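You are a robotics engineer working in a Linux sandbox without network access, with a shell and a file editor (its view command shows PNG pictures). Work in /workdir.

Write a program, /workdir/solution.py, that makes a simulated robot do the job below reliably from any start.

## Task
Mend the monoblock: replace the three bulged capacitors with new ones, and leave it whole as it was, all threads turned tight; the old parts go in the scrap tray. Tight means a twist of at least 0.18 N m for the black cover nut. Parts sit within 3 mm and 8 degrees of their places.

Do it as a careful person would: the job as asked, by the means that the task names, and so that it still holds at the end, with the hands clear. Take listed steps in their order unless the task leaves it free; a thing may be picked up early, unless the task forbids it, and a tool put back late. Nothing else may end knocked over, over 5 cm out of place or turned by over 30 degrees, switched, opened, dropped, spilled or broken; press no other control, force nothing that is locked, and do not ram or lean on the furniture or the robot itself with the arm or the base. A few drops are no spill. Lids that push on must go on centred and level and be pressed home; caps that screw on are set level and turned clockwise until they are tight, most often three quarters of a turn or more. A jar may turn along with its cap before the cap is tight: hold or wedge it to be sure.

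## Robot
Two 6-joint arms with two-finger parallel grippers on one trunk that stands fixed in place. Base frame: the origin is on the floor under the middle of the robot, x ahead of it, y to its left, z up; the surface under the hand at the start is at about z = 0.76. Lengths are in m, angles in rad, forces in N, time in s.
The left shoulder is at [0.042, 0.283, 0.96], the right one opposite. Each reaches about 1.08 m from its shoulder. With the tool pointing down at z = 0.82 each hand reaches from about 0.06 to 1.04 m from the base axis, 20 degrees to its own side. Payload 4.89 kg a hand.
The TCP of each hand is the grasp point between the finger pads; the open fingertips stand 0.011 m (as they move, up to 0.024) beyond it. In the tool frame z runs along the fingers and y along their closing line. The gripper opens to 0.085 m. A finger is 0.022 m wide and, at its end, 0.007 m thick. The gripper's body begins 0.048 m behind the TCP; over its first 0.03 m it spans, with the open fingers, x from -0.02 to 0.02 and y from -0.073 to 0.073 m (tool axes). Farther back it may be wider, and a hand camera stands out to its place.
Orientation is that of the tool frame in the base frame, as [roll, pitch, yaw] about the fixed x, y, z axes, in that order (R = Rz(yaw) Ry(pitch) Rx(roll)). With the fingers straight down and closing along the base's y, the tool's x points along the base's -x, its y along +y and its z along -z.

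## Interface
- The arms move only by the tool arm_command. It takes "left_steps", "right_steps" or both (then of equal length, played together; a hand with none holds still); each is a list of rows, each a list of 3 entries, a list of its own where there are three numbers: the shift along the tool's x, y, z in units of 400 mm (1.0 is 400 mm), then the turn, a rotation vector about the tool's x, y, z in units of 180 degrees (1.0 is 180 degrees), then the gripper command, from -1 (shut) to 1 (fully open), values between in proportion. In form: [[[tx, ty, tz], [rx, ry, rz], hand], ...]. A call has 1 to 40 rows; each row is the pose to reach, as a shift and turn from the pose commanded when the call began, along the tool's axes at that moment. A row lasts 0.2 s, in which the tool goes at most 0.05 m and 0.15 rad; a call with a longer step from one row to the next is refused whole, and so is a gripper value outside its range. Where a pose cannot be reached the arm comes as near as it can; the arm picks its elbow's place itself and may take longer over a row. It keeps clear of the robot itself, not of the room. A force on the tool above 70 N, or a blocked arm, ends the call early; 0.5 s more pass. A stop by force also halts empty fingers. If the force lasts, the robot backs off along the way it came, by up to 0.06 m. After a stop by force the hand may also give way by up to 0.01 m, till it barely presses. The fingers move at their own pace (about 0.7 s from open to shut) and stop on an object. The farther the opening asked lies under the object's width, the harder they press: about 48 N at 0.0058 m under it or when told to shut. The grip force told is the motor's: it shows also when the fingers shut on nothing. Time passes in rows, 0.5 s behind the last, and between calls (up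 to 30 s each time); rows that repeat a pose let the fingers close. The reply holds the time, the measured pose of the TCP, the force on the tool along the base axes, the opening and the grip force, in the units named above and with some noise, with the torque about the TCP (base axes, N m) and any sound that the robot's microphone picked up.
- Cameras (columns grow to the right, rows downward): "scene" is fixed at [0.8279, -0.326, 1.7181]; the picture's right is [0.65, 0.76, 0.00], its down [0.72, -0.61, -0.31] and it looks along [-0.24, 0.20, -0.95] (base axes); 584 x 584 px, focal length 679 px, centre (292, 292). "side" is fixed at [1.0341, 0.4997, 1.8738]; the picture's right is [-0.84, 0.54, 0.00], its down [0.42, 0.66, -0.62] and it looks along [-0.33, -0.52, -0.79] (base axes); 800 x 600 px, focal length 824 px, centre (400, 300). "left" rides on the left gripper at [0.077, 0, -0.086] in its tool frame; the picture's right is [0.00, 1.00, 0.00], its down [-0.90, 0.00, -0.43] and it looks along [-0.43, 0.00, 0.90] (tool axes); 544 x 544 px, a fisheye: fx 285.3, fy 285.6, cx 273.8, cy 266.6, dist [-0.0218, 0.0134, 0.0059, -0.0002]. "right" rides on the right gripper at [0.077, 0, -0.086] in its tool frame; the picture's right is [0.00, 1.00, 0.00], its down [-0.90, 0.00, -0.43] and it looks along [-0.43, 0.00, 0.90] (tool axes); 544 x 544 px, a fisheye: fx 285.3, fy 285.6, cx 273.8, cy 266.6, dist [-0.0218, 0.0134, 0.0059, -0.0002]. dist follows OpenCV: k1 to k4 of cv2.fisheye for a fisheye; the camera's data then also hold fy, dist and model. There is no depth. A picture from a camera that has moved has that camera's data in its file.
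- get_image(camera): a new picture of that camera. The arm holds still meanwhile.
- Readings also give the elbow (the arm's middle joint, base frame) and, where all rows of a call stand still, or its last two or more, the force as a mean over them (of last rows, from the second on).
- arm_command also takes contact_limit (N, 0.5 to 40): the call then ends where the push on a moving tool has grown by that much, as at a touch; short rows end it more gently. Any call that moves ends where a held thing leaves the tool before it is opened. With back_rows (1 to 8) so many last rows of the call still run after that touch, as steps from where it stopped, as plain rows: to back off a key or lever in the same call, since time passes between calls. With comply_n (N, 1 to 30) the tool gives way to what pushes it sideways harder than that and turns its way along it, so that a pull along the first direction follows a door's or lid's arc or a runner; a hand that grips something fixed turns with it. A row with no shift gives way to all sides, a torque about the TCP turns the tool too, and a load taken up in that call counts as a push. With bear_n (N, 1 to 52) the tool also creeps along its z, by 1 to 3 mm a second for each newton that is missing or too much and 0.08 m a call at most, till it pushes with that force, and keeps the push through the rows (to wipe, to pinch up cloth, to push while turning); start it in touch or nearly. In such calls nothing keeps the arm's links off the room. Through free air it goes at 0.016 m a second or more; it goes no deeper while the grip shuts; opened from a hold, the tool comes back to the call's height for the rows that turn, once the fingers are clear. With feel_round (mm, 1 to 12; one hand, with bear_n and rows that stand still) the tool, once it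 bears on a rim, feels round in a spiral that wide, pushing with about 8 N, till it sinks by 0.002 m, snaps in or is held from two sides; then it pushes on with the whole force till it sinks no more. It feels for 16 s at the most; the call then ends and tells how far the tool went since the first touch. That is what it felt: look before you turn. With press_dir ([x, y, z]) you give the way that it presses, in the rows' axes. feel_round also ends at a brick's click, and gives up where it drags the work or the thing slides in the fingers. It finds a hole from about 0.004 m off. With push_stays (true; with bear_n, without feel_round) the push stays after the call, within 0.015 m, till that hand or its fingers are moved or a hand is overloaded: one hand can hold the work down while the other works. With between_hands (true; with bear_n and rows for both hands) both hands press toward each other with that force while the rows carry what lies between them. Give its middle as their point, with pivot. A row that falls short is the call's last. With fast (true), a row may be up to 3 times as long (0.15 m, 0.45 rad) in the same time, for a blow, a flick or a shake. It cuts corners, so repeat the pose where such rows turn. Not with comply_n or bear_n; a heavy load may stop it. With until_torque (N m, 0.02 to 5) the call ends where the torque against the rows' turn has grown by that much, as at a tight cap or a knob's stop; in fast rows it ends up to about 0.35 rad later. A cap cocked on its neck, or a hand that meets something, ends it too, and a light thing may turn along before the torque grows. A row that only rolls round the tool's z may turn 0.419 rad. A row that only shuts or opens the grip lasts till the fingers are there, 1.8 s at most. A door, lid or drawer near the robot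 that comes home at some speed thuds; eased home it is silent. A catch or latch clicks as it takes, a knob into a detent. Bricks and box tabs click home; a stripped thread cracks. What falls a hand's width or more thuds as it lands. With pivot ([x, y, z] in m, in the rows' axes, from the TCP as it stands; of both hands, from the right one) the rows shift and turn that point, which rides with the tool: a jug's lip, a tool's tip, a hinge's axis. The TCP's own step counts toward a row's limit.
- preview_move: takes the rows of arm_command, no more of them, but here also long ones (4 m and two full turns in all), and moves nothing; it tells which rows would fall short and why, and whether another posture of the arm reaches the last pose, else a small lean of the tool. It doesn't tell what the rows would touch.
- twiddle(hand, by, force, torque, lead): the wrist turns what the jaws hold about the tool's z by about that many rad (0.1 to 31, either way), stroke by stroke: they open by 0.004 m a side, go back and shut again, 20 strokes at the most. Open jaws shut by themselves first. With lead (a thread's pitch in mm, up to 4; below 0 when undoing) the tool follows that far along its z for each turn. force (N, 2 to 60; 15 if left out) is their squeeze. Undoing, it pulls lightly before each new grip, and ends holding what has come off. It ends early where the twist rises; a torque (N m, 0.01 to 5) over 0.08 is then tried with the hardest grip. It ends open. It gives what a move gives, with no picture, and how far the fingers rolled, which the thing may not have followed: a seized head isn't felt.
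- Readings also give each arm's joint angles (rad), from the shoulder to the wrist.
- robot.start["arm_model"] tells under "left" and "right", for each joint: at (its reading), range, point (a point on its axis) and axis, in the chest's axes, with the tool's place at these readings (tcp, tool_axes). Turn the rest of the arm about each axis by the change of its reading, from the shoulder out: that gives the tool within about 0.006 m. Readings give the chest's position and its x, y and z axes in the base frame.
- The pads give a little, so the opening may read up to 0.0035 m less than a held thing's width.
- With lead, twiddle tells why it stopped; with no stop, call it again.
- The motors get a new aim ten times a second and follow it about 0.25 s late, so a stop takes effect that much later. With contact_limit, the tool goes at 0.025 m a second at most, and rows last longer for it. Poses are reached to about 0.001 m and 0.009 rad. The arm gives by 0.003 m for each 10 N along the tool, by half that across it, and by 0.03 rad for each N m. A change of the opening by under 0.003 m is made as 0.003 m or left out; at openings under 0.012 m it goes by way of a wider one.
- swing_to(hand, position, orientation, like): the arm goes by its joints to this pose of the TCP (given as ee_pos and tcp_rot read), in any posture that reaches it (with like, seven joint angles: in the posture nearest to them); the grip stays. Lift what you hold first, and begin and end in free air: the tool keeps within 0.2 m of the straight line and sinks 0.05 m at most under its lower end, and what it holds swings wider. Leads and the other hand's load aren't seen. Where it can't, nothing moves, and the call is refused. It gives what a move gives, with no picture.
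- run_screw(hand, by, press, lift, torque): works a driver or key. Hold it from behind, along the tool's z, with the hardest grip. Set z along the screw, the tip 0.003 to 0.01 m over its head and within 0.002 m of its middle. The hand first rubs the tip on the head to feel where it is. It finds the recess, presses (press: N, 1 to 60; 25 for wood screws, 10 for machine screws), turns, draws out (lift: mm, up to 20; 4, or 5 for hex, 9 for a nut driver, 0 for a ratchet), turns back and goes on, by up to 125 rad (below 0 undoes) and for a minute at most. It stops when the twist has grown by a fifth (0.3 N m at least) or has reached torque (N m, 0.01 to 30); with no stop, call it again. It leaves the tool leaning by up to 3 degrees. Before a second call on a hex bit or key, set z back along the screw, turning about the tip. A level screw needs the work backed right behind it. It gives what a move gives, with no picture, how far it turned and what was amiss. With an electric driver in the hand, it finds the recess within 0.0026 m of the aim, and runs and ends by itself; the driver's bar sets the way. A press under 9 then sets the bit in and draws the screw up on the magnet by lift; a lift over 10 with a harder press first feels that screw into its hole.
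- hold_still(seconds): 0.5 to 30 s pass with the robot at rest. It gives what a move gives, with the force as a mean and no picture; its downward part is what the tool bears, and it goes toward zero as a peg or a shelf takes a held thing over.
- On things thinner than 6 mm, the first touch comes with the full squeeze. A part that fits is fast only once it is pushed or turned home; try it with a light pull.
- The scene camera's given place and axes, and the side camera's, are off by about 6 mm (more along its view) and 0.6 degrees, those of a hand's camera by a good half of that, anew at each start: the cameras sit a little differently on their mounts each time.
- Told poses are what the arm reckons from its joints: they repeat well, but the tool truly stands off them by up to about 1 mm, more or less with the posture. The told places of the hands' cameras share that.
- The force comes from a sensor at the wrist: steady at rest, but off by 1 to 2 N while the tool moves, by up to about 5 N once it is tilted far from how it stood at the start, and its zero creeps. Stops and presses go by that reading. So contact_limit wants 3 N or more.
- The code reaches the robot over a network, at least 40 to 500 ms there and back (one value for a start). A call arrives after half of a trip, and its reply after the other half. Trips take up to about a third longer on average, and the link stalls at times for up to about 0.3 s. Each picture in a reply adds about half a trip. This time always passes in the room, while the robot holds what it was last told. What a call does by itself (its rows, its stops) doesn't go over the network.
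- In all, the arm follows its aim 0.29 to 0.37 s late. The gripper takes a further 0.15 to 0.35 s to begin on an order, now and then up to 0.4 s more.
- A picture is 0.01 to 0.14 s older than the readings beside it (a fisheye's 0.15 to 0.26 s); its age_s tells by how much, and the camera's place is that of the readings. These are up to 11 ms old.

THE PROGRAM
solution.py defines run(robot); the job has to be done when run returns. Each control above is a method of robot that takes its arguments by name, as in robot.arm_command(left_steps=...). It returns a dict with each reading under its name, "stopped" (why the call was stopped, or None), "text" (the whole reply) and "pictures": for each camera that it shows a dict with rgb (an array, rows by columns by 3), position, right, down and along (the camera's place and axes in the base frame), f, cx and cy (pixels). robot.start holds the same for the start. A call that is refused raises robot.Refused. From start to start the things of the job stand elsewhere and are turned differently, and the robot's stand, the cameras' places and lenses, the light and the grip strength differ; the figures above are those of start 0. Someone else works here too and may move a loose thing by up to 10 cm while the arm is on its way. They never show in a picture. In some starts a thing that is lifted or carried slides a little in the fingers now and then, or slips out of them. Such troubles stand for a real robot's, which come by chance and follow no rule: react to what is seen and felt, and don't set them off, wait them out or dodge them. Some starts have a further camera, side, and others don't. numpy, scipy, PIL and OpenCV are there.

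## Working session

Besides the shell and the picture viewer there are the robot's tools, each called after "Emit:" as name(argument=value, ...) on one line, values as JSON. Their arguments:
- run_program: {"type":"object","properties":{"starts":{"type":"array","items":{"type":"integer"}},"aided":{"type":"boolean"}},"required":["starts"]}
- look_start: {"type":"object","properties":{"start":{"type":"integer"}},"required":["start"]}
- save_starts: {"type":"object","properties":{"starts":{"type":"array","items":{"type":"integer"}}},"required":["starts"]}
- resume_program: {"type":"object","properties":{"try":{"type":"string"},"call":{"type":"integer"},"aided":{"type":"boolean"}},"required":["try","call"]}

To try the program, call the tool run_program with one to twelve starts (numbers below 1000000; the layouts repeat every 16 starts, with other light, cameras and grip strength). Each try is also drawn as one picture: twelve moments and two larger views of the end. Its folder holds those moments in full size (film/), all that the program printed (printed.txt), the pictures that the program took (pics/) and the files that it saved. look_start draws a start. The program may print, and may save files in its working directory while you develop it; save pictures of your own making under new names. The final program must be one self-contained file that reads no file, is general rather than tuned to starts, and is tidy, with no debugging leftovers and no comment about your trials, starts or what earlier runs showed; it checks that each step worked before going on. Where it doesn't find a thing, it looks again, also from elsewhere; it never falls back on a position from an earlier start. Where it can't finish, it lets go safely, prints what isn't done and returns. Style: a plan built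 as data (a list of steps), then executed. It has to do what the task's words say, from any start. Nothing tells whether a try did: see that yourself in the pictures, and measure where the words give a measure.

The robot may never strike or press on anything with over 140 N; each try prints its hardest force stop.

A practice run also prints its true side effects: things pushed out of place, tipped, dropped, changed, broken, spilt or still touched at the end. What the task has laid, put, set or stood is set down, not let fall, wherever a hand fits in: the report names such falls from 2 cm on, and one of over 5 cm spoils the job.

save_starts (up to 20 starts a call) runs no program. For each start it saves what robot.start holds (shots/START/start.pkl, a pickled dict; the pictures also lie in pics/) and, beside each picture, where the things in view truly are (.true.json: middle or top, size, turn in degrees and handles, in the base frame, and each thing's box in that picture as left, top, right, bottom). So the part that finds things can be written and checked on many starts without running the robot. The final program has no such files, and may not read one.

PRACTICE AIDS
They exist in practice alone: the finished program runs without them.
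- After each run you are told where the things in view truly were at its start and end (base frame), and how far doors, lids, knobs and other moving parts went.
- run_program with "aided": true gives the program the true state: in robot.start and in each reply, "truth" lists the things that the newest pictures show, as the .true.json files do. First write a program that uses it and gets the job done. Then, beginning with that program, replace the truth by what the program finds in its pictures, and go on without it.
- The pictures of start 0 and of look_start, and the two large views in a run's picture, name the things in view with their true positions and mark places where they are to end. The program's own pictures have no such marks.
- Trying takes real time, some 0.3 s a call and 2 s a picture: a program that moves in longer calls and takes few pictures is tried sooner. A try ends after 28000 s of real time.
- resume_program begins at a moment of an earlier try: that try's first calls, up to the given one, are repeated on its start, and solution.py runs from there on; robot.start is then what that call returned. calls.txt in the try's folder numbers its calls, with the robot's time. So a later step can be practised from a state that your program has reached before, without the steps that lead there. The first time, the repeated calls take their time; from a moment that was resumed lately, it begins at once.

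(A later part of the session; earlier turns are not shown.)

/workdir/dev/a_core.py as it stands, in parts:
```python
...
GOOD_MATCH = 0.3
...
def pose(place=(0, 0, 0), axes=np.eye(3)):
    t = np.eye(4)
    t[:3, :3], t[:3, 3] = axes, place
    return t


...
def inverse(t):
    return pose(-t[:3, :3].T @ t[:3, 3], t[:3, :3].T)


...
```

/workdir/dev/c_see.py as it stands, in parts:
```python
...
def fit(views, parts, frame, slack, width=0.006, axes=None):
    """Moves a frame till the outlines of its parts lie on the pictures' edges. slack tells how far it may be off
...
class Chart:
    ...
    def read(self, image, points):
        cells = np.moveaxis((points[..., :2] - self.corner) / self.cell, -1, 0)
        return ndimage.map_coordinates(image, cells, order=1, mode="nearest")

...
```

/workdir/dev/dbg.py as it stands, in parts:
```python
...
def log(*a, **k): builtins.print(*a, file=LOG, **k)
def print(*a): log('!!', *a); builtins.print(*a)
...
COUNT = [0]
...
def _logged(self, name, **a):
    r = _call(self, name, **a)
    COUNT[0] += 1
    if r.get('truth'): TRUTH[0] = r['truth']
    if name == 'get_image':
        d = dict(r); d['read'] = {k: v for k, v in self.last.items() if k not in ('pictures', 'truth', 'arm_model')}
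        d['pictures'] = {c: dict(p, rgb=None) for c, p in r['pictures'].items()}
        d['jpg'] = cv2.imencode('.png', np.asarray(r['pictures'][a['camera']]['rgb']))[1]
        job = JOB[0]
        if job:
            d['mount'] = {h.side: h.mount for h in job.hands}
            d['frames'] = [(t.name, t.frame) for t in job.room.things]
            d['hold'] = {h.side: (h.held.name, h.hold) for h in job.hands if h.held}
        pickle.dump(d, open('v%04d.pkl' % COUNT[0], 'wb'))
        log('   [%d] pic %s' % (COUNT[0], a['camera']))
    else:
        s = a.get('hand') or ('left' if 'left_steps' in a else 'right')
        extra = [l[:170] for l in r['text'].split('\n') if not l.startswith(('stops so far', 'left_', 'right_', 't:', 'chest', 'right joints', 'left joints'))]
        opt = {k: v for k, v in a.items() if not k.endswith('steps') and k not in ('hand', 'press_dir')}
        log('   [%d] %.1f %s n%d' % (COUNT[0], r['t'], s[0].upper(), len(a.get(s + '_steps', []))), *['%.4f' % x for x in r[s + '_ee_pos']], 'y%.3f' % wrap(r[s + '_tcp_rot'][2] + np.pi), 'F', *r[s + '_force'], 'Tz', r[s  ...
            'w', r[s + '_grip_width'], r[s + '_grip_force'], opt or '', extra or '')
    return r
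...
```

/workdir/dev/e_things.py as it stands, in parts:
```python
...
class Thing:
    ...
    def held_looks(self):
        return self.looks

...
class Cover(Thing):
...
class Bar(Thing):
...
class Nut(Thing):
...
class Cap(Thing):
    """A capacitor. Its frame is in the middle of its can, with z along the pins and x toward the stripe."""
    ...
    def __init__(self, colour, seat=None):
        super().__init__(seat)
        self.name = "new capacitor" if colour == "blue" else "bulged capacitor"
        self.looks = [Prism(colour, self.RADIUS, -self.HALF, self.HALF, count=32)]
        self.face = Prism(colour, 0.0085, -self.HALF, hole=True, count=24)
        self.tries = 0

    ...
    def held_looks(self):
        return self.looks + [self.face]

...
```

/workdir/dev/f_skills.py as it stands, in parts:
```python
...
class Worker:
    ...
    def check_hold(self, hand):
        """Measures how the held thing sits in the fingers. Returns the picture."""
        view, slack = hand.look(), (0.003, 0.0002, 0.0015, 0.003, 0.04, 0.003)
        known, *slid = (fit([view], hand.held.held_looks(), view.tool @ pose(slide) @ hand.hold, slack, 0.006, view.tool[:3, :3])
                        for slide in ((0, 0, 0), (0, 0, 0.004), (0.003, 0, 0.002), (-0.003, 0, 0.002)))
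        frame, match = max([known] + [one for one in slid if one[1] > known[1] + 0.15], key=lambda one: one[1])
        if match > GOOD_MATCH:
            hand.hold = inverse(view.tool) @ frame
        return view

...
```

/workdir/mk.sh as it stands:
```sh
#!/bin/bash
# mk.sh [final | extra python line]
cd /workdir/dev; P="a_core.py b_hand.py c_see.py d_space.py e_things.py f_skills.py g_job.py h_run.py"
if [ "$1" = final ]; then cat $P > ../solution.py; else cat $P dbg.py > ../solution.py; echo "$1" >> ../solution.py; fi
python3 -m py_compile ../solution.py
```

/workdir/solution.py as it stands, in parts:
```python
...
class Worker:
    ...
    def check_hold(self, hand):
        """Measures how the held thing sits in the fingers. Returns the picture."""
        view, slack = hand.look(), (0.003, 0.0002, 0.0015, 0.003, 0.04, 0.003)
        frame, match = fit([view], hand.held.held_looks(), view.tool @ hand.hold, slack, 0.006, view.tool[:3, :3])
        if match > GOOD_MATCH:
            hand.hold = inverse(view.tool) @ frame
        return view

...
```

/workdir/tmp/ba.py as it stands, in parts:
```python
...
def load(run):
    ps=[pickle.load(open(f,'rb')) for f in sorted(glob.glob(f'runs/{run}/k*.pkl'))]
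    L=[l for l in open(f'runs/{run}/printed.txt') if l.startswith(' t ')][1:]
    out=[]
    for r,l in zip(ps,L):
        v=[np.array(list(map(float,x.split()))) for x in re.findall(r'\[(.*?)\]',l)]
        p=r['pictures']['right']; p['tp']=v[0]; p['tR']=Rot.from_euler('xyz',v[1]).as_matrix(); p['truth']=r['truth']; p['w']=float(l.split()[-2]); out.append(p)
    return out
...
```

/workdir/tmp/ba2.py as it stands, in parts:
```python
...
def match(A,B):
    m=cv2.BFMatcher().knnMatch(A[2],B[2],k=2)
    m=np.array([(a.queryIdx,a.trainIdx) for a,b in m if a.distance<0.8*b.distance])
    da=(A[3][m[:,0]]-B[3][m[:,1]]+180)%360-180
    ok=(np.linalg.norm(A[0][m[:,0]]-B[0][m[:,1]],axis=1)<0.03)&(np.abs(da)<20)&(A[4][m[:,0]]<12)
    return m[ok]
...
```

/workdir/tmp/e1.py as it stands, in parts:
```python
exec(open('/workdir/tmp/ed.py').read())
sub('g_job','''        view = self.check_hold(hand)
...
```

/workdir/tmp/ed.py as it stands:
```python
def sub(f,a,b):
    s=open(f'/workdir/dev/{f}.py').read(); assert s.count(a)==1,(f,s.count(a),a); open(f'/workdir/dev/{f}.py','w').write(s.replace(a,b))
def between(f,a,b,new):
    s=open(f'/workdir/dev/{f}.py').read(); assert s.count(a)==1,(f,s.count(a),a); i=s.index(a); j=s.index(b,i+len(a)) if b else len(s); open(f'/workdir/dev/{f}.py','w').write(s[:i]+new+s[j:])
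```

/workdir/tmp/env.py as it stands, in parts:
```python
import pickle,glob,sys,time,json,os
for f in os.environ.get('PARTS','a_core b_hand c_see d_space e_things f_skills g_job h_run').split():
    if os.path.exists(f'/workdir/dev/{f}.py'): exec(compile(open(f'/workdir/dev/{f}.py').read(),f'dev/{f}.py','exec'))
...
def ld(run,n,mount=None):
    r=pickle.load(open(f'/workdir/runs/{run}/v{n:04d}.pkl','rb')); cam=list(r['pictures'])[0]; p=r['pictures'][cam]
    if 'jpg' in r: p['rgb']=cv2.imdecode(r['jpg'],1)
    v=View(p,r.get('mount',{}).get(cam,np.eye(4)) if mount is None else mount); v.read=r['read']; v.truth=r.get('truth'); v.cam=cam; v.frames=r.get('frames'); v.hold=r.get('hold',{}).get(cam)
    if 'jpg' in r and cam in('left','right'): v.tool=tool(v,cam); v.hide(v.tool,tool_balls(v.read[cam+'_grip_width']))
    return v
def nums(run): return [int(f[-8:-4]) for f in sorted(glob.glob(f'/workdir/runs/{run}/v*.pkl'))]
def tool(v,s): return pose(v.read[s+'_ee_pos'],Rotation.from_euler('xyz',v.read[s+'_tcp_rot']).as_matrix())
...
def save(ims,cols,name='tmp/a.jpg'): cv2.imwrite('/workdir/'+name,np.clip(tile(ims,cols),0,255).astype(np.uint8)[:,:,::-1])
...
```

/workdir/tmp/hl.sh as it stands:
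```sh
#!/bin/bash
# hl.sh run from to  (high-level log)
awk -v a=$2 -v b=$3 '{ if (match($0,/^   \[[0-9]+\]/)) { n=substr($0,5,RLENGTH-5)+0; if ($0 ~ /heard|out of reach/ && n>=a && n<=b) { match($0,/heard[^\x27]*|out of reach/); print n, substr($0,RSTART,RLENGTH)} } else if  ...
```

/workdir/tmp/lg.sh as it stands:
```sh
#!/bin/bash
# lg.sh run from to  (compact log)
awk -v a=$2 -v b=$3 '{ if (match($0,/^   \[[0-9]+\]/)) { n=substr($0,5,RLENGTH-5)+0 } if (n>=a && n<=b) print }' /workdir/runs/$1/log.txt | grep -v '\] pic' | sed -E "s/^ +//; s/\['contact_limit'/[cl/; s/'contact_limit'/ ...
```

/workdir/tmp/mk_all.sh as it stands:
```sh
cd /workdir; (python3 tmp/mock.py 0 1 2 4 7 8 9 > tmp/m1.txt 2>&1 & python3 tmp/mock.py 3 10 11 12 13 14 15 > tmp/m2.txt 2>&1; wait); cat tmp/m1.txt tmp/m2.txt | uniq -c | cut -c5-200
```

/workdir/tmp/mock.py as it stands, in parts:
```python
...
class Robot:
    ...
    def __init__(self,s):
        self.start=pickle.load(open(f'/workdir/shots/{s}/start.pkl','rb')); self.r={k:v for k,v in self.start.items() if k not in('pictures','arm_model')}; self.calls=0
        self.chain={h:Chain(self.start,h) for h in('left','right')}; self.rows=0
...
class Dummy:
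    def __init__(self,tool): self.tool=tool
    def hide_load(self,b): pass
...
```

```bash
cd /workdir; python3 - <<'E'
exec(open('/workdir/tmp/ed.py').read())
sub('e_things','''        self.name = "new capacitor" if colour == "blue" else "bulged capacitor"
''','''        self.name, self.least_match = ("new capacitor", GOOD_MATCH) if colour == "blue" else ("bulged capacitor", 0.45)
''')
E
rm tmp/prep*.pkl; time bash tmp/mk_all.sh
```

```text
  1 === start 0 3
  1 Traceback (most recent call last):
  1   File "/workdir/tmp/mock.py", line 82, in <module>
  1     try: action(*things); break
  1          ~~~~~~^^^^^^^^^
  1   File "dev/g_job.py", line 475, in fit_new
  1     self.move_on(cap)
  1     ~~~~~~~~~~~~^^^^^
  1   File "dev/g_job.py", line 432, in move_on
  1     if not self.stand(way[0]):
  1            ~~~~~~~~~~^^^^^^^^
  1   File "dev/g_job.py", line 398, in stand
  1     view.usable[:] = 1
  1     ^^^^^^^^^^^
  1 AttributeError: 'Dummy' object has no attribute 'usable'
  1 === start 3 3
  1 Traceback (most recent call last):
  1   File "/workdir/tmp/mock.py", line 82, in <module>
  1     try: action(*things); break
  1          ~~~~~~^^^^^^^^^
  1   File "dev/g_job.py", line 475, in fit_new
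  1     self.move_on(cap)
  1     ~~~~~~~~~~~~^^^^^
  1   File "dev/g_job.py", line 432, in move_on
  1     if not self.stand(way[0]):
  1            ~~~~~~~~~~^^^^^^^^
  1   File "dev/g_job.py", line 398, in stand
  1     view.usable[:] = 1
  1     ^^^^^^^^^^^
  1 AttributeError: 'Dummy' object has no attribute 'usable'
real	1m35.583s
user	3m4.307s
sys	0m3.439s
```

```bash
cd /workdir; cat > tmp/t7.py <<'E'
exec(open('/workdir/tmp/env.py').read())
import re
# multi-seed hold check on all held things
K={'cover nut':lambda:Nut(),'cover':lambda:Cover(),'hold-down bar':lambda:Bar(),'new capacitor':lambda:Cap('blue'),'bulged capacitor':lambda:Cap('brown')}
for s in (1,2,5,6,8,11,13):
    run=f'019_start{s}'
    L=open(f'runs/{run}/log.txt').read().split('\n'); out={}
    for i,l in enumerate(L):
        if l.startswith('   hold '):
            n=int(re.match(r'\s*\[(\d+)\]',L[i-1]).group(1)); v=ld(run,n); th=K[v.hold[0]](); hold=v.hold[1]; slack=(0.003, 0.0002, 0.0015, 0.003, 0.04, 0.003)
            known,*slid=(fit([v],th.held_looks(),v.tool@pose(sl)@hold,slack,0.006,v.tool[:3,:3]) for sl in ((0, 0, 0), (0, 0, 0.004), (0.003, 0, 0.002), (-0.003, 0, 0.002)))
            fr,m=max([known]+[o for o in slid if o[1]>known[1]+0.15],key=lambda o:o[1])
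            d=((inverse(v.tool)@fr-hold)[[0,2],3]*1000)
            out.setdefault(v.hold[0],[]).append('%d'%(100*m)+('' if fr is known[0] else '*')+('(%d:%.1f,%.1f)'%(n,*d) if np.abs(d).max()>1.2 else ''))
    print(s,'; '.join(k[-6:]+' '+' '.join(v[:12]) for k,v in out.items()))
E
python3 tmp/t7.py
```

```text
1 er nut 80 91*(174:-2.0,3.5) 90(745:-1.3,0.3) 84(819:-1.2,0.1); cover 91 85; wn bar 70 65(686:-1.3,0.2); acitor 39 27 32; acitor 36(385:-1.6,-0.1) 30 51(433:-1.3,0.2) 69 71 71 43 58 68 41 44 50
2 er nut 88*(100:-1.9,4.1) 91*(171:-2.1,3.5); cover 81; wn bar 57; acitor 10 10 8(350:1.3,0.3); acitor 69*(380:-1.9,3.7) 46 30 64(438:-2.0,0.2) 55(471:-2.1,-0.3) 51 59 58 63 67 70 71
5 er nut 79 95 93 64; cover 97 88; wn bar 40 82; acitor 43 37 37(356:-1.4,-0.1); acitor 24 55 29 49 45 29 39 45 21 41 68
6 er nut 81*(99:-2.8,3.4) 46 80 84; cover 93 90 89; wn bar 86 84; acitor 64*(263:-3.5,3.4) 24(307:-1.4,-0.1) 36; acitor 37 51 61 57 71 54 52 61 29 36 49 44(591:-1.4,0.1)
8 er nut 94*(100:-2.0,3.9) 89 90 83; cover 91 88; wn bar 94 81; acitor 63*(261:-3.7,3.2) 40 43(351:-1.4,0.1); acitor 66 63 45 69(436:-1.3,0.3) 53 49 63 36 45 58 72
11 er nut 58 50*(250:1.7,4.6) 57*(259:1.4,4.7) 7 49*(273:1.7,4.4) 22*(282:4.1,2.2) 26(287:4.6,1.0) 51*(296:1.4,4.5) 28(305:3.1,0.4) 45*(314:1.6,4.4) 48*(323:1.5,4.5) 51*(328:1.1,4.6); cover 73; wn bar 21*(436:-0.3,4.3); acitor 33
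13 er nut 81*(100:-1.7,3.7) 95 94 84; cover 83 90; wn bar 55 71; acitor 50 37 40; acitor 61 64 63 59 59 73 69 77 75 81 77 81
```

```bash
cd /workdir; python3 - <<'E'
exec(open('/workdir/tmp/ed.py').read())
between('f_skills','''        known, *slid = (''','''        if match > GOOD_MATCH:''','''        frame, match = fit([view], hand.held.held_looks(), view.tool @ hand.hold, slack, 0.006, view.tool[:3, :3])
''')
s=open('/workdir/tmp/mock.py').read()
s=s.replace("def __init__(self,tool): self.tool=tool","def __init__(self,tool): self.tool=tool; self.usable=np.ones(1)")
open('/workdir/tmp/mock.py','w').write(s)
E
time bash tmp/mk_all.sh; ./mk.sh
```

```text
  1 === start 0 3
  1   done to 16 calls 335 t 758 cpu 12
  1 === start 1 3
  1   done to 16 calls 335 t 740 cpu 10
  1 === start 2 3
  1   done to 16 calls 350 t 765 cpu 12
  1 === start 4 3
  1   done to 16 calls 348 t 762 cpu 12
  1 === start 7 3
  1   done to 16 calls 351 t 784 cpu 10
  1 === start 8 3
  1   done to 16 calls 361 t 801 cpu 14
  1 === start 9 3
  1   done to 16 calls 348 t 774 cpu 13
  1 === start 3 3
  1   done to 16 calls 335 t 753 cpu 12
  1 === start 10 3
  1   done to 16 calls 335 t 738 cpu 11
  1 === start 11 3
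  1   done to 16 calls 351 t 778 cpu 8
  1 === start 12 3
  1   done to 16 calls 350 t 791 cpu 13
  1 === start 13 3
  1   done to 16 calls 339 t 773 cpu 13
  1 === start 14 3
  1   done to 16 calls 363 t 819 cpu 14
  1 === start 15 3
  1   done to 16 calls 362 t 804 cpu 14
real	1m23.984s
user	2m44.994s
sys	0m1.453s
```

```bash
cd /workdir; python3 - <<'E'
exec(open('/workdir/tmp/ed.py').read())
sub('dbg','''    COUNT[0] += 1
''','''    COUNT[0] += 1
    if COUNT[0] > 1350: raise RuntimeError('too long')
''')
E
./mk.sh
```

```text
(no output)
```

Emit:
run_program(starts=[0,2,3,4,7,9,10,11,12,14,15], aided=true)

```text
start 0: the program ran to its end; ended at 1300 s after 854 calls; force stops 0; side effects: none; picture: runs/020_start0/film.png
truly, at the start (base frame, m): finned cover middle [0.738, -0.01, 0.835], turned -90.0 degrees; new capacitor middle [0.645, -0.253, 0.784], turned 47.0 degrees; new capacitor middle [0.845, -0.19, 0.778], turned -49.0 degrees; new capacitor middle [0.646, -0.162, 0.784], turned 46.0 degrees; black cover nut middle [0.738, 0.073, 0.855], turned -90.0 degrees; black cover nut middle [0.738, -0.093, 0.855], turned -90.0 degrees; scrap tray top [0.723, -0.342, 0.776], turned -90.0 degrees; scrap tray middle [0.723, -0.342, 0.784], turned -90.0 degrees; monoblock chassis middle [0.738, -0.007, 0.813], turned -90.0 degrees; teal job board middle [0.708, -0.03, 0.772], turned -90.0 degrees; cross screwdriver middle [0.94, 0.19, 0.775], turned -6.0 degrees; flat screwdriver middle [0.95, 0.135, 0.775], turned 5.0 degrees; sponge middle [0.9, -0.32, 0.776]; steel parts dish middle [0.92, 0.37, 0.781], turned -90.0 degrees; pliers middle [0.94, 0.042, 0.768], turned -10.0 degrees; insulating tape middle [0.89, -0.05,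 0.769], turned -90.0 degrees
truly, at the end (base frame, m): finned cover middle [0.703, -0.043, 0.835], turned -67.0 degrees; new capacitor middle [0.707, 0.004, 0.805], turned -67.0 degrees; new capacitor middle [0.74, -0.073, 0.806], turned -67.0 degrees; new capacitor middle [0.724, -0.035, 0.806], turned -67.0 degrees; black cover nut middle [0.671, 0.033, 0.855], turned 98.0 degrees; black cover nut middle [0.618, -0.071, 0.779], turned -56.0 degrees; bulged capacitor middle [0.773, -0.366, 0.789], turned -173.0 degrees; bulged capacitor middle [0.677, -0.368, 0.789], turned 178.0 degrees; bulged capacitor middle [0.72, -0.368, 0.789], turned 179.0 degrees; scrap tray top [0.723, -0.343, 0.776], turned -90.0 degrees; monoblock chassis middle [0.702, -0.04, 0.813], turned -67.0 degrees; teal job board middle [0.708, -0.03, 0.772], turned -90.0 degrees; block battery middle [0.87, -0.152, 0.768], turned -80.0 degrees; insulating tape middle [0.89, -0.05, 0.769], turned -90.0 degrees; scrap tray middle [0.723, -0.343, 0.784], turned -90.0 degrees; block battery middle [0.929, -0.172, 0.768], turned -110.0 degrees
screw a cover nut tight: the cover nut lies where the hands cannot take it
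screw a cover nut tight: the cover nut lies where the hands cannot take it
screw a cover nut tight: the cover nut lies where the hands cannot take it
screw a cover nut tight: the cover nut lies where the hands cannot take it
screw a cover nut tight: the cover nut lies where the hands cannot take it
screw a cover nut tight: the cover nut lies where the hands cannot take it
LEFT 2 t 1299.5

start 2: the program ran to its end; ended at 1533 s after 871 calls; force stops 0; side effects: none; picture: runs/020_start2/film.png
truly, at the start (base frame, m): finned cover middle [0.838, -0.01, 0.835], turned -90.0 degrees; new capacitor middle [0.824, -0.142, 0.784], turned 87.0 degrees; new capacitor middle [0.736, -0.165, 0.784], turned -55.0 degrees; new capacitor middle [0.946, 0.022, 0.772], turned 31.0 degrees; black cover nut middle [0.838, 0.073, 0.855], turned -90.0 degrees; black cover nut middle [0.838, -0.093, 0.855], turned -90.0 degrees; scrap tray top [0.825, -0.326, 0.776], turned 70.0 degrees; scrap tray middle [0.825, -0.326, 0.784], turned 70.0 degrees; monoblock chassis middle [0.838, -0.007, 0.813], turned -90.0 degrees; teal job board middle [0.808, -0.03, 0.772], turned -90.0 degrees
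truly, at the end (base frame, m): finned cover middle [0.839, -0.01, 0.835], turned -90.0 degrees; new capacitor middle [0.861, -0.011, 0.805], turned -90.0 degrees; new capacitor middle [0.86, 0.031, 0.805], turned -90.0 degrees; new capacitor middle [0.861, -0.052, 0.806], turned -90.0 degrees; black cover nut middle [0.838, 0.072, 0.855], turned 127.0 degrees; black cover nut middle [0.839, -0.094, 0.855], turned 35.0 degrees; bulged capacitor middle [0.779, -0.331, 0.789], turned 71.0 degrees; bulged capacitor middle [0.874, -0.346, 0.793], turned -114.0 degrees; bulged capacitor middle [0.819, -0.347, 0.789], turned 103.0 degrees; scrap tray top [0.828, -0.327, 0.776], turned 70.0 degrees; scrap tray middle [0.828, -0.327, 0.784], turned 70.0 degrees
fit a new capacitor: a new capacitor lies where the hands cannot take it
LEFT 0 t 1532.7

start 3: the program ran to its end; ended at 1371 s after 789 calls; force stops 0; side effects: none; picture: runs/020_start3/film.png
truly, at the start (base frame, m): finned cover middle [0.788, -0.01, 0.835], turned -90.0 degrees; new capacitor middle [0.73, -0.142, 0.785], turned 73.0 degrees; new capacitor middle [0.673, -0.082, 0.785], turned 21.0 degrees; new capacitor middle [0.691, -0.247, 0.785], turned -57.0 degrees; black cover nut middle [0.788, 0.073, 0.855], turned -90.0 degrees; black cover nut middle [0.788, -0.093, 0.855], turned -90.0 degrees; scrap tray top [0.773, -0.342, 0.776], turned -90.0 degrees; monoblock chassis middle [0.788, -0.007, 0.813], turned -90.0 degrees; teal job board middle [0.758, -0.03, 0.772], turned -90.0 degrees; scrap tray middle [0.773, -0.342, 0.784], turned -90.0 degrees; cross screwdriver middle [0.99, 0.19, 0.775], turned -6.0 degrees; flat screwdriver middle [1.0, 0.135, 0.775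], turned 5.0 degrees
truly, at the end (base frame, m): finned cover middle [0.791, -0.011, 0.835], turned -90.0 degrees; new capacitor middle [0.812, 0.032, 0.806], turned -90.0 degrees; new capacitor middle [0.812, -0.052, 0.805], turned -90.0 degrees; new capacitor middle [0.812, -0.01, 0.806], turned -90.0 degrees; black cover nut middle [0.79, 0.073, 0.855], turned 112.0 degrees; black cover nut middle [0.79, -0.093, 0.855], turned 57.0 degrees; bulged capacitor middle [0.726, -0.363, 0.789], turned 179.0 degrees; bulged capacitor middle [0.807, -0.367, 0.789], turned 178.0 degrees; bulged capacitor middle [0.766, -0.359, 0.789], turned 179.0 degrees; scrap tray top [0.774, -0.342, 0.776], turned -90.0 degrees; scrap tray middle [0.774, -0.342, 0.784], turned -90.0 degrees
LEFT 0 t 1370.5

start 4: the program ran to its end; ended at 1579 s after 803 calls; force stops 0; side effects: none; picture: runs/020_start4/film.png
truly, at the start (base frame, m): finned cover middle [0.838, -0.01, 0.835], turned -90.0 degrees; new capacitor middle [0.732, -0.107, 0.784], turned 112.0 degrees; new capacitor middle [0.709, -0.171, 0.784], turned 89.0 degrees; new capacitor middle [0.899, -0.144, 0.784], turned 29.0 degrees; black cover nut middle [0.838, 0.073, 0.855], turned -90.0 degrees; black cover nut middle [0.838, -0.093, 0.855], turned -90.0 degrees; scrap tray top [0.823, -0.342, 0.776], turned -90.0 degrees; scrap tray middle [0.823, -0.342, 0.784], turned -90.0 degrees; monoblock chassis middle [0.838, -0.007, 0.813], turned -90.0 degrees; teal job board middle [0.808, -0.03, 0.772], turned -90.0 degrees
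truly, at the end (base frame, m): finned cover middle [0.844, -0.043, 0.835], turned -88.0 degrees; new capacitor middle [0.868, -0.083, 0.806], turned -88.0 degrees; new capacitor middle [0.867, -0.041, 0.806], turned -88.0 degrees; new capacitor middle [0.865, 0.001, 0.805], turned -88.0 degrees; black cover nut middle [0.841, 0.041, 0.855], turned 96.0 degrees; black cover nut middle [0.848, -0.125, 0.855], turned 16.0 degrees; bulged capacitor middle [0.869, -0.325, 0.789], turned -180.0 degrees; bulged capacitor middle [0.785, -0.318, 0.789], turned -180.0 degrees; bulged capacitor middle [0.823, -0.365, 0.792], turned 179.0 degrees; scrap tray top [0.824, -0.344, 0.776], turned -90.0 degrees; scrap tray middle [0.824, -0.344, 0.784], turned -90.0 degrees
LEFT 0 t 1578.7

start 7: the program ran to its end; ended at 2103 s after 1098 calls; force stops 0; side effects: none; picture: runs/020_start7/film.png
truly, at the start (base frame, m): finned cover middle [0.838, -0.01, 0.835], turned -90.0 degrees; new capacitor middle [0.723, -0.184, 0.785], turned 25.0 degrees; new capacitor middle [0.946, 0.009, 0.772], turned -159.0 degrees; new capacitor middle [0.781, -0.145, 0.785], turned -30.0 degrees; black cover nut middle [0.838, 0.073, 0.855], turned -90.0 degrees; black cover nut middle [0.838, -0.093, 0.855], turned -90.0 degrees; scrap tray top [0.769, -0.316, 0.776], turned -88.0 degrees; monoblock chassis middle [0.838, -0.007, 0.813], turned -90.0 degrees; teal job board middle [0.808, -0.03, 0.772], turned -90.0 degrees; scrap tray middle [0.769, -0.316, 0.784], turned -88.0 degrees
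truly, at the end (base frame, m): clamp bar middle [0.859, -0.01, 0.834], turned -90.0 degrees; finned cover middle [0.798, 0.211, 0.805], turned 0.0 degrees; new capacitor middle [0.86, -0.01, 0.805], turned -90.0 degrees; new capacitor middle [0.86, -0.053, 0.806], turned -90.0 degrees; new capacitor middle [0.86, 0.031, 0.805], turned -90.0 degrees; black cover nut middle [0.717, 0.12, 0.779], turned -57.0 degrees; black cover nut middle [0.718, -0.089, 0.779], turned -150.0 degrees; bulged capacitor middle [0.789, -0.29, 0.789], turned 4.0 degrees; bulged capacitor middle [0.71, -0.293, 0.789], turned -178.0 degrees; bulged capacitor middle [0.749, -0.291, 0.789], turned -177.0 degrees; scrap tray top [0.769, -0.316, 0.776], turned -87.0 degrees; monoblock chassis middle [0.838, -0.007, 0.813], turned -90.0 degrees; cross screwdriver middle [1.04, 0.19, 0.775], turned -6.0 degrees; teal job board middle [0.808, -0.03, 0.772], turned -90.0 degrees; flat screwdriver middle [1.05, 0.135, 0.775], turned 5.0 degrees; steel parts dish middle [1.02, 0.37, 0.781], turned -90.0 degrees
lift off the cover: the cover slipped out of the fingers
put the cover back: the cover lies where the hands cannot take it
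put the cover back: the cover lies where the hands cannot take it
put the cover back: the cover lies where the hands cannot take it
put the cover back: the cover lies where the hands cannot take it
put the cover back: the cover lies where the hands cannot take it
put the cover back: the cover lies where the hands cannot take it
LEFT 4 t 2102.5

start 9: the program ran to its end; ended at 1516 s after 830 calls; force stops 0; side effects: none; picture: runs/020_start9/film.png
truly, at the start (base frame, m): finned cover middle [0.688, -0.06, 0.835], turned -90.0 degrees; new capacitor middle [0.767, -0.327, 0.785], turned 175.0 degrees; new capacitor middle [0.793, -0.14, 0.772], turned 122.0 degrees; new capacitor middle [0.678, -0.29, 0.784], turned -17.0 degrees; black cover nut middle [0.688, 0.023, 0.855], turned -90.0 degrees; black cover nut middle [0.688, -0.143, 0.855], turned -90.0 degrees; scrap tray top [0.647, -0.373, 0.776], turned -91.0 degrees; scrap tray middle [0.647, -0.373, 0.784], turned -91.0 degrees; monoblock chassis middle [0.688, -0.057, 0.813], turned -90.0 degrees; teal job board middle [0.658, -0.08, 0.772], turned -90.0 degrees; cross screwdriver middle [0.89, 0.14, 0.775], turned -6.0 degrees; flat screwdriver middle [0.9, 0.085, 0.775], turned 5.0 degrees; sponge middle [0.85, -0.37, 0.776]; pliers middle [0.89, -0.008, 0.768], turned -10.0 degrees; insulating tape middle [0.84, -0.1, 0.769], turned -90.0 degrees; steel parts dish middle [0.87, 0.32, 0.781], turned -90.0 degrees
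truly, at the end (base frame, m): finned cover middle [0.689, -0.061, 0.835], turned -90.0 degrees; new capacitor middle [0.711, -0.018, 0.805], turned -90.0 degrees; new capacitor middle [0.711, -0.103, 0.806], turned -90.0 degrees; new capacitor middle [0.711, -0.061, 0.806], turned -90.0 degrees; black cover nut middle [0.689, 0.023, 0.855], turned 112.0 degrees; black cover nut middle [0.689, -0.143, 0.855], turned 141.0 degrees; bulged capacitor middle [0.604, -0.36, 0.789], turned 171.0 degrees; bulged capacitor middle [0.683, -0.398, 0.788], turned 177.0 degrees; bulged capacitor middle [0.657, -0.397, 0.788], turned -178.0 degrees; scrap tray top [0.648, -0.373, 0.776], turned -91.0 degrees; scrap tray middle [0.648, -0.373, 0.784], turned -91.0 degrees; sponge middle [0.85, -0.37, 0.776]; steel cup middle [0.84, 0.46, 0.785], turned -90.0 degrees
screw a cover nut tight: the cover nut slipped out of the fingers
LEFT 0 t 1516.4

start 10: the program ran to its end; ended at 1475 s after 861 calls; force stops 0; side effects: none; picture: runs/020_start10/film.png
truly, at the start (base frame, m): finned cover middle [0.738, -0.06, 0.835], turned -90.0 degrees; new capacitor middle [0.637, -0.039, 0.785], turned -63.0 degrees; new capacitor middle [0.623, -0.124, 0.785], turned 50.0 degrees; new capacitor middle [0.825, -0.244, 0.784], turned 91.0 degrees; black cover nut middle [0.738, 0.023, 0.855], turned -90.0 degrees; black cover nut middle [0.738, -0.143, 0.855], turned -90.0 degrees; scrap tray top [0.723, -0.392, 0.776], turned -90.0 degrees; monoblock chassis middle [0.738, -0.057, 0.813], turned -90.0 degrees; teal job board middle [0.708, -0.08, 0.772], turned -90.0 degrees; scrap tray middle [0.723, -0.392, 0.784], turned -90.0 degrees
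truly, at the end (base frame, m): finned cover middle [0.739, -0.059, 0.835], turned -90.0 degrees; new capacitor middle [0.761, -0.101, 0.805], turned -90.0 degrees; new capacitor middle [0.761, -0.059, 0.805], turned -90.0 degrees; new capacitor middle [0.761, -0.017, 0.806], turned -90.0 degrees; black cover nut middle [0.739, 0.024, 0.855], turned 99.0 degrees; black cover nut middle [0.739, -0.142, 0.855], turned 106.0 degrees; bulged capacitor middle [0.678, -0.412, 0.789], turned 166.0 degrees; bulged capacitor middle [0.757, -0.417, 0.789], turned 178.0 degrees; bulged capacitor middle [0.714, -0.41, 0.789], turned 179.0 degrees; scrap tray top [0.723, -0.392, 0.776], turned -90.0 degrees; scrap tray middle [0.723, -0.392, 0.784], turned -90.0 degrees
put the cover back: the cover slipped out of the fingers
LEFT 0 t 1474.6

start 11: the program ran to its end; ended at 1590 s after 863 calls; force stops 0; side effects: none; picture: runs/020_start11/film.png
truly, at the start (base frame, m): finned cover middle [0.888, -0.11, 0.835], turned -90.0 degrees; new capacitor middle [0.986, -0.2, 0.778], turned -106.0 degrees; new capacitor middle [0.779, -0.14, 0.784], turned -10.0 degrees; new capacitor middle [0.787, -0.297, 0.784], turned 14.0 degrees; black cover nut middle [0.888, -0.027, 0.855], turned -90.0 degrees; black cover nut middle [0.888, -0.193, 0.855], turned -90.0 degrees; scrap tray top [0.873, -0.442, 0.776], turned -90.0 degrees; scrap tray middle [0.873, -0.442, 0.784], turned -90.0 degrees; teal job board middle [0.858, -0.13, 0.772], turned -90.0 degrees
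truly, at the end (base frame, m): finned cover middle [0.889, -0.108, 0.835], turned -90.0 degrees; new capacitor middle [0.911, -0.109, 0.805], turned -90.0 degrees; new capacitor middle [0.91, -0.151, 0.806], turned -90.0 degrees; new capacitor middle [0.911, -0.067, 0.806], turned -90.0 degrees; black cover nut middle [0.889, -0.026, 0.855], turned -72.0 degrees; black cover nut middle [0.888, -0.192, 0.855], turned 141.0 degrees; bulged capacitor middle [0.918, -0.418, 0.789], turned 180.0 degrees; bulged capacitor middle [0.824, -0.467, 0.789], turned 180.0 degrees; bulged capacitor middle [0.869, -0.467, 0.789], turned 180.0 degrees; scrap tray top [0.873, -0.442, 0.776], turned -90.0 degrees
fit a new capacitor: something is in the fingers' way to the new capacitor
LEFT 0 t 1590.2

start 12: the program ran to its end; ended at 1472 s after 857 calls; force stops 0; side effects: none; picture: runs/020_start12/film.png
truly, at the start (base frame, m): finned cover middle [0.788, -0.01, 0.835], turned -90.0 degrees; new capacitor middle [0.897, 0.028, 0.772], turned 77.0 degrees; new capacitor middle [0.661, -0.083, 0.784], turned 60.0 degrees; new capacitor middle [0.747, -0.159, 0.784], turned -63.0 degrees; black cover nut middle [0.788, 0.073, 0.855], turned -90.0 degrees; black cover nut middle [0.788, -0.093, 0.855], turned -90.0 degrees; scrap tray top [0.773, -0.342, 0.776], turned -90.0 degrees; steel parts dish middle [0.97, 0.37, 0.781], turned -90.0 degrees; monoblock chassis middle [0.788, -0.006, 0.813], turned -90.0 degrees; cross screwdriver middle [0.99, 0.19, 0.775], turned -6.0 degrees; scrap tray middle [0.773, -0.342, 0.784], turned -90.0 degrees; steel cup middle [0.94, 0.51, 0.785], turned -90.0 degrees; teal job board middle [0.758, -0.03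, 0.772], turned -90.0 degrees; flat screwdriver middle [1.0, 0.135, 0.775], turned 5.0 degrees
truly, at the end (base frame, m): finned cover middle [0.79, -0.014, 0.835], turned -89.0 degrees; new capacitor middle [0.812, -0.055, 0.805], turned -89.0 degrees; new capacitor middle [0.812, -0.013, 0.805], turned -89.0 degrees; new capacitor middle [0.811, 0.029, 0.805], turned -89.0 degrees; black cover nut middle [0.789, 0.069, 0.855], turned -55.0 degrees; black cover nut middle [0.791, -0.097, 0.855], turned 79.0 degrees; bulged capacitor middle [0.823, -0.324, 0.789], turned -180.0 degrees; bulged capacitor middle [0.737, -0.317, 0.789], turned 180.0 degrees; bulged capacitor middle [0.773, -0.324, 0.789], turned -179.0 degrees; scrap tray top [0.774, -0.342, 0.776], turned -90.0 degrees; scrap tray middle [0.774, -0.342, 0.784], turned -90.0 degrees
LEFT 0 t 1472.3

start 14: the program ran to its end; ended at 1552 s after 855 calls; force stops 0; side effects: none; picture: runs/020_start14/film.png
truly, at the start (base frame, m): finned cover middle [0.788, -0.06, 0.835], turned -90.0 degrees; new capacitor middle [0.832, -0.184, 0.785], turned 52.0 degrees; new capacitor middle [0.845, -0.282, 0.785], turned 158.0 degrees; new capacitor middle [0.896, 0.012, 0.772], turned 160.0 degrees; black cover nut middle [0.788, 0.023, 0.855], turned -90.0 degrees; black cover nut middle [0.788, -0.143, 0.855], turned -90.0 degrees; scrap tray top [0.773, -0.392, 0.776], turned -90.0 degrees; scrap tray middle [0.773, -0.392, 0.784], turned -90.0 degrees; monoblock chassis middle [0.788, -0.057, 0.813], turned -90.0 degrees; teal job board middle [0.758, -0.08, 0.772], turned -90.0 degrees
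truly, at the end (base frame, m): finned cover middle [0.787, -0.06, 0.835], turned -90.0 degrees; new capacitor middle [0.809, -0.06, 0.805], turned -90.0 degrees; new capacitor middle [0.809, -0.018, 0.806], turned -90.0 degrees; new capacitor middle [0.809, -0.102, 0.806], turned -90.0 degrees; black cover nut middle [0.787, 0.023, 0.855], turned -66.0 degrees; black cover nut middle [0.787, -0.143, 0.855], turned 19.0 degrees; bulged capacitor middle [0.725, -0.368, 0.789], turned -179.0 degrees; bulged capacitor middle [0.814, -0.367, 0.789], turned 179.0 degrees; bulged capacitor middle [0.772, -0.377, 0.789], turned -179.0 degrees; scrap tray top [0.773, -0.392, 0.776], turned -90.0 degrees; scrap tray middle [0.773, -0.392, 0.784], turned -90.0 degrees
LEFT 0 t 1551.5

start 15: the program ran to its end; ended at 1336 s after 761 calls; force stops 0; side effects: none; picture: runs/020_start15/film.png
truly, at the start (base frame, m): finned cover middle [0.738, -0.01, 0.835], turned -90.0 degrees; new capacitor middle [0.779, 0.152, 0.785], turned -40.0 degrees; new capacitor middle [0.621, -0.05, 0.785], turned 23.0 degrees; new capacitor middle [0.601, -0.219, 0.784], turned 81.0 degrees; black cover nut middle [0.738, 0.073, 0.855], turned -90.0 degrees; black cover nut middle [0.738, -0.093, 0.855], turned -90.0 degrees; scrap tray top [0.724, -0.327, 0.776], turned 91.0 degrees; scrap tray middle [0.724, -0.327, 0.784], turned 91.0 degrees; monoblock chassis middle [0.738, -0.007, 0.813], turned -90.0 degrees; teal job board middle [0.708, -0.03, 0.772], turned -90.0 degrees
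truly, at the end (base frame, m): finned cover middle [0.739, -0.009, 0.835], turned -90.0 degrees; new capacitor middle [0.761, -0.052, 0.806], turned -90.0 degrees; new capacitor middle [0.761, -0.01, 0.806], turned -90.0 degrees; new capacitor middle [0.761, 0.032, 0.806], turned -90.0 degrees; black cover nut middle [0.739, 0.073, 0.855], turned 99.0 degrees; black cover nut middle [0.739, -0.093, 0.855], turned 126.0 degrees; bulged capacitor middle [0.771, -0.306, 0.789], turned -179.0 degrees; bulged capacitor middle [0.686, -0.302, 0.789], turned 180.0 degrees; bulged capacitor middle [0.722, -0.351, 0.793], turned -180.0 degrees; scrap tray top [0.724, -0.327, 0.776], turned 91.0 degrees; scrap tray middle [0.724, -0.327, 0.784], turned 91.0 degrees
fit a new capacitor: the new capacitor is no longer where it was
LEFT 0 t 1335.7
```

```bash
cd /workdir; cat > tmp/track.py <<'E'
exec(open('/workdir/tmp/env.py').read())
# true moves of the chassis/board/tray between pictures
for run in sys.argv[1:]:
    last={}; print('==',run)
    for n in nums(run):
        r=pickle.load(open(f'runs/{run}/v{n:04d}.pkl','rb'))
        for t in r.get('truth') or []:
            if t['name'] in('monoblock chassis','teal job board','scrap tray') and 'centre' in t:
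                p=np.array(t['centre'][:2]+[t.get('yaw',0)/1000])
                k=t['name']
                if k in last and np.abs(p-last[k][1]).max()>0.0025: print('  ',k,last[k][0],'->',n,((p-last[k][1])*1000).round())
                if k not in last or np.abs(p-last[k][1]).max()>0.0025: last[k]=(n,p)
                else: last[k]=(n,last[k][1])
E
python3 tmp/track.py 020_start0 020_start4 020_start12 020_start2 020_start3; grep -E '^==' runs/020_start0/log.txt | cut -c1-70; grep -E '^==' runs/020_start4/log.txt | cut -c1-70
```

```text
== 020_start0
   monoblock chassis 402 -> 404 [-36. -33.  23.]
== 020_start4
   monoblock chassis 469 -> 471 [  6. -31.   2.]
== 020_start12
   monoblock chassis 584 -> 594 [ 2. -3.  0.]
== 020_start2
   scrap tray 316 -> 327 [ 3. -1.  0.]
== 020_start3
== step 0 find the monoblock call 0 wall 0
== step 1 look the bench over call 4 wall 5
== step 2 unscrew a cover nut call 38 wall 96
== step 3 unscrew a cover nut call 94 wall 369
== step 4 lift off the cover call 151 wall 638
== step 5 lift off the hold-down bar call 176 wall 709
== step 6 pull a bulged capacitor and scrap it call 202 wall 768
== step 7 pull a bulged capacitor and scrap it call 250 wall 937
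== step 8 pull a bulged capacitor and scrap it call 297 wall 1092
== step 9 fit a new capacitor call 341 wall 1246
== step 10 fit a new capacitor call 441 wall 1523
== step 11 fit a new capacitor call 505 wall 1704
== step 12 put the hold-down bar back call 563 wall 1901
== step 13 put the cover back call 594 wall 1967
== step 14 screw a cover nut tight call 626 wall 2048
== step 15 screw a cover nut tight call 691 wall 2332
== step 0 find the monoblock call 0 wall 0
== step 1 look the bench over call 4 wall 5
== step 2 unscrew a cover nut call 38 wall 110
== step 3 unscrew a cover nut call 96 wall 436
== step 4 lift off the cover call 154 wall 725
== step 5 lift off the hold-down bar call 180 wall 812
== step 6 pull a bulged capacitor and scrap it call 205 wall 879
== step 7 pull a bulged capacitor and scrap it call 251 wall 1053
== step 8 pull a bulged capacitor and scrap it call 295 wall 1225
== step 9 fit a new capacitor call 340 wall 1407
== step 10 fit a new capacitor call 432 wall 1735
== step 11 fit a new capacitor call 510 wall 1997
== step 12 put the hold-down bar back call 594 wall 2267
== step 13 put the cover back call 624 wall 2341
== step 14 screw a cover nut tight call 653 wall 2425
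== step 15 screw a cover nut tight call 725 wall 2769
== step 16 take the hands clear call 802 wall 3139
```

```bash
cd /workdir; bash tmp/lg.sh 020_start0 396 408 130; echo; bash tmp/lg.sh 020_start4 464 474 130; echo; bash tmp/hl.sh 020_start0 691 730; bash tmp/hl.sh 020_start7 150 230;  grep -E '^==' runs/020_start7/log.txt | cut -c1-70
```

```text
locate right new capacitor<0.7581 -0.2386 0.7998 y90.1 z[ 0.01  0.03 -1.  ]> ->  
read_stripe <0.7582 -0.2387 0.7998 y-0.0> -> <0.7582 -0.2387 0.7998 y92.6> 
examine -> (new capacitor<0.7582 -0.2387 0.7998 y92.6> True) 
[397] 664.8 R n10 0.7591 0.0317 0.8841 y2.578 F 0.4 -0.8 0.1 Tz 0.0 w 0.0853 0.1  
[399] 666.8 R n6 0.7589 0.0317 0.8846 y0.580 F 0.5 -0.1 -0.6 Tz 0.0 w 0.0853 0.1  
[401] 668.8 R n6 0.7587 0.0315 0.8847 y-1.428 F 0.3 -0.2 0.5 Tz 0.0 w 0.0853 0.0  
locate right chassis<0.7376 -0.0104 0.7725 y-0.2> [0.022 0.042 0.052] ->  
socket 0.0420 -> <0.0220 0.0420 0.0370 y90.0> 
choose new capacitor<0.7582 -0.2387 0.7998 y92.6> arr192 arr192 -> (right <0.0000 0.0000 -0.0166 y-30.0> 0.0380) cpu 0.2
[403] 671.7 R n8 0.7581 -0.2391 0.8565 y-1.001 F 0.1 -0.1 0.0 Tz -0.02 w 0.0381 0.1  
sight new capacitor<0.7582 -0.2387 0.7998 y92.6> -> <0.7589 -0.2377 0.7998 y92.6> m0.69
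[405] 673.2 R n2 0.7586 -0.2387 0.8389 y-1.002 F 0.4 -0.2 0.2 Tz 0.01 w 0.0381 0.1 {cl: 5} 
[406] 674.3 R n2 0.7584 -0.2390 0.8378 y-1.002 F 0.4 0.1 0.1 Tz 0.01 w 0.0381 0.2  
[407] 675.4 R n2 0.7581 -0.2383 0.8389 y-1.001 F 0.8 0.2 -0.1 Tz 0.0 w 0.0381 0.1  
[408] 676.4 R n2 0.7581 -0.2384 0.8388 y-1.001 F 0.7 0.0 0.0 Tz 0.0 w 0.0381 0.0  

[464] 909.2 R n9 0.8597 -0.0099 0.8839 y2.471 F -0.6 0.0 0.3 Tz 0.0 w 0.0852 0.0  
[466] 911.9 R n6 0.8598 -0.0103 0.8837 y0.474 F -0.5 0.3 0.2 Tz 0.03 w 0.0852 0.0  
[468] 914.5 R n6 0.8597 -0.0104 0.8838 y-1.526 F -0.4 -0.5 -0.1 Tz 0.01 w 0.0852 0.1  
locate right chassis<0.8382 -0.0099 0.7717 y-0.1> [0.022 0.    0.052] ->  
socket 0.0000 -> <0.0220 0.0000 0.0370 y90.0> 
choose new capacitor<0.8578 -0.2382 0.7991 y92.4> arr192 arr192 -> (right <0.0000 0.0000 -0.0166 y-60.0> 0.0380) cpu 0.1
[470] 918.4 R n9 0.8576 -0.2386 0.8555 y-0.482 F 0.0 0.3 0.3 Tz 0.0 w 0.0384 0.0  
sight new capacitor<0.8578 -0.2382 0.7991 y92.4> -> <0.8587 -0.2392 0.7991 y92.4> m0.61
[472] 920.6 R n2 0.8576 -0.2387 0.8381 y-0.482 F -0.3 -0.2 0.5 Tz 0.01 w 0.0384 0.0 {cl: 5} 
[473] 922.0 R n2 0.8579 -0.2376 0.8373 y-0.482 F -0.9 -0.5 0.7 Tz -0.01 w 0.0384 0.0  
[474] 923.4 R n2 0.8582 -0.2388 0.8373 y-0.482 F -1.3 -0.2 0.4 Tz -0.02 w 0.0384 0.0  

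691 == step 15 screw a cover nut tight call 691 wall 2332
691 nut_work cover nut<.617 -.070 .772 y-90.0> -> (right .000 2.8000) 
698 locate right cover<.703 -.043 .803 y22.9> [ 0. -0.083 0.053]
704 locate right cover nut<.617 -.071 .772 y-90.0>
704 choose cover nut<.617 -.071 .772 y-90.0> -> None cpu 0.0
704 choose cover nut<.617 -.071 .772 y-90.0> -> None cpu 0.0
710 locate right cover nut<.618 -.071 .772 y-90.0>
710 choose cover nut<.618 -.071 .772 y-90.0> -> None cpu 0.0
710 choose cover nut<.618 -.071 .772 y-90.0> -> None cpu 0.0
716 locate right cover nut<.618 -.071 .772 y-90.0>
716 choose cover nut<.618 -.071 .772 y-90.0> -> None cpu 0.0
716 choose cover nut<.618 -.071 .772 y-90.0> -> None cpu 0.0
716 !! screw a cover nut tight: the cover nut lies where the hands cannot take it
719 nut_work cover nut<.618 -.071 .772 y-90.0> -> (right .000 2.8000) 
725 locate right cover<.702 -.043 .803 y22.9> [ 0. -0.083 0.053]
152 lower left <.717 .120 .772 y-90.0> .000 -> -.001 
155 set_down left -> True 
156 sight cover nut<.717 .120 .772 y-90.0> -> <.716 .120 .772 y-90.0> m0.29
156 == step 4 lift off the cover call 156 wall 740
163 locate right cover<.837 -.009 .802 y-0.1>
163 choose cover<.837 -.009 .802 y-0.1> -> (right <.000 .000 .075 y-90.0> .025) cpu 0.0
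165 sight chassis<.837 -.009 .772 y-0.1> -> None m0.00
165 sight cover<.837 -.009 .802 y-0.1> -> <.837 -.009 .802 y0.0> m0.91
169 !! lift off the cover: the cover slipped out of the fingers
179 locate left cover<.837 -.008 .797 y-0.2>
179 choose cover<.837 -.008 .797 y-0.2> -> (left <.000 .000 .075 y90.0> .025) cpu 0.0
181 sight cover<.837 -.008 .797 y-0.2> -> <.839 -.009 .797 y-0.3> m0.64
188 hold cover match 0.83 shift [-0.72 -0.03 -0.41] turn [-0.01 0.09 -0.04]
194 lower left <.797 .240 .772 y89.4> .000 -> -.004 
197 hold cover match 0.82 shift [ 0.06 -0. -0.1 ] turn [-0. -0.01 -0.01]
203 lower left <.817 .250 .772 y89.4> .000 -> -.004 
206 set_down left -> True 
207 sight cover<.817 .250 .772 y89.4> -> <.817 .250 .772 y89.0> m0.96
207 == step 5 lift off the hold-down bar call 207 wall 903
214 locate right hold-down bar<.859 -.009 .826 y-0.1>
214 choose hold-down bar<.859 -.009 .826 y-0.1> -> (right <.000 .000 .031 y90.0> .021) cpu 0.0
216 sight chassis<.837 -.009 .772 y-0.1> -> <.837 -.010 .772 y0.1> m0.70
222 hold hold-down bar match 0.98 shift [-0.21 0.08 -0.03] turn [0. 0.07 0.04]
228 lower right <.907 -.209 .772 y0.1> .000 -> .000 
== step 0 find the monoblock call 0 wall 0
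== step 1 look the bench over call 4 wall 6
== step 2 unscrew a cover nut call 38 wall 121
== step 3 unscrew a cover nut call 95 wall 437
== step 4 lift off the cover call 156 wall 740
== step 5 lift off the hold-down bar call 207 wall 903
== step 6 pull a bulged capacitor and scrap it call 232 wall 979
== step 7 pull a bulged capacitor and scrap it call 276 wall 1157
== step 8 pull a bulged capacitor and scrap it call 321 wall 1348
== step 9 fit a new capacitor call 366 wall 1555
== step 10 fit a new capacitor call 428 wall 1807
== step 11 fit a new capacitor call 492 wall 2047
== step 12 put the hold-down bar back call 583 wall 2326
== step 13 put the cover back call 614 wall 2401
```

```bash
cd /workdir; bash tmp/hl.sh 020_start7 614 700 | head -40; cat > tmp/t1.py <<'E'
exec(open('/workdir/tmp/env.py').read())
ims=[]
for run,n in (('020_start0',701),('020_start7',625)):
    n=[k for k in nums(run) if k>=n][0]
    v=ld(run,n); ims.append(v.rgb)
save(ims,2)
E
python3 tmp/t1.py
```

```text
614 == step 13 put the cover back call 614 wall 2401
620 locate right chassis<.837 -.010 .771 y0.3> [0. 0. 0.022]
627 locate left cover<.818 .250 .772 y89.1>
627 choose cover<.818 .250 .772 y89.1> -> None cpu 0.0
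627 choose cover<.818 .250 .772 y89.1> -> (left <.000 .000 .075 y90.0> .025) cpu 0.0
629 sight cover<.818 .250 .772 y89.1> -> <.818 .250 .772 y89.0> m0.94
636 hold cover match 0.92 shift [-0.03 -0.11 0.05] turn [-0.01 0.41 -0.04]
642 lower left <.797 .210 .772 y89.3> .000 -> .000 
645 set_down left -> True 
646 sight cover<.797 .210 .772 y89.3> -> <.797 .211 .772 y89.2> m0.91
652 locate left cover<.797 .211 .772 y89.4>
652 choose cover<.797 .211 .772 y89.4> -> None cpu 0.0
652 choose cover<.797 .211 .772 y89.4> -> (left <.000 .000 .075 y90.0> .025) cpu 0.0
654 sight cover<.797 .211 .772 y89.4> -> <.797 .211 .772 y89.4> m0.85
660 hold cover match 0.93 shift [ 0.03 -0.1 -0.06] turn [-0.02 0.4 -0.07]
666 lower left <.797 .210 .772 y89.3> .000 -> .000 
669 set_down left -> True 
670 sight cover<.797 .210 .772 y89.3> -> <.797 .210 .772 y89.2> m0.90
676 locate left cover<.797 .210 .772 y89.4>
676 choose cover<.797 .210 .772 y89.4> -> None cpu 0.0
676 choose cover<.797 .210 .772 y89.4> -> (left <.000 .000 .075 y90.0> .025) cpu 0.0
678 sight cover<.797 .210 .772 y89.4> -> <.797 .210 .772 y89.3> m0.91
687 hold cover match 0.94 shift [ 0.04 -0.1 -0.15] turn [-0.01 0.34 -0.05]
693 lower left <.797 .210 .772 y89.4> .000 -> .000 
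696 set_down left -> True 
697 sight cover<.797 .210 .772 y89.4> -> <.797 .211 .772 y89.3> m0.91
697 !! put the cover back: the cover lies where the hands cannot take it
```

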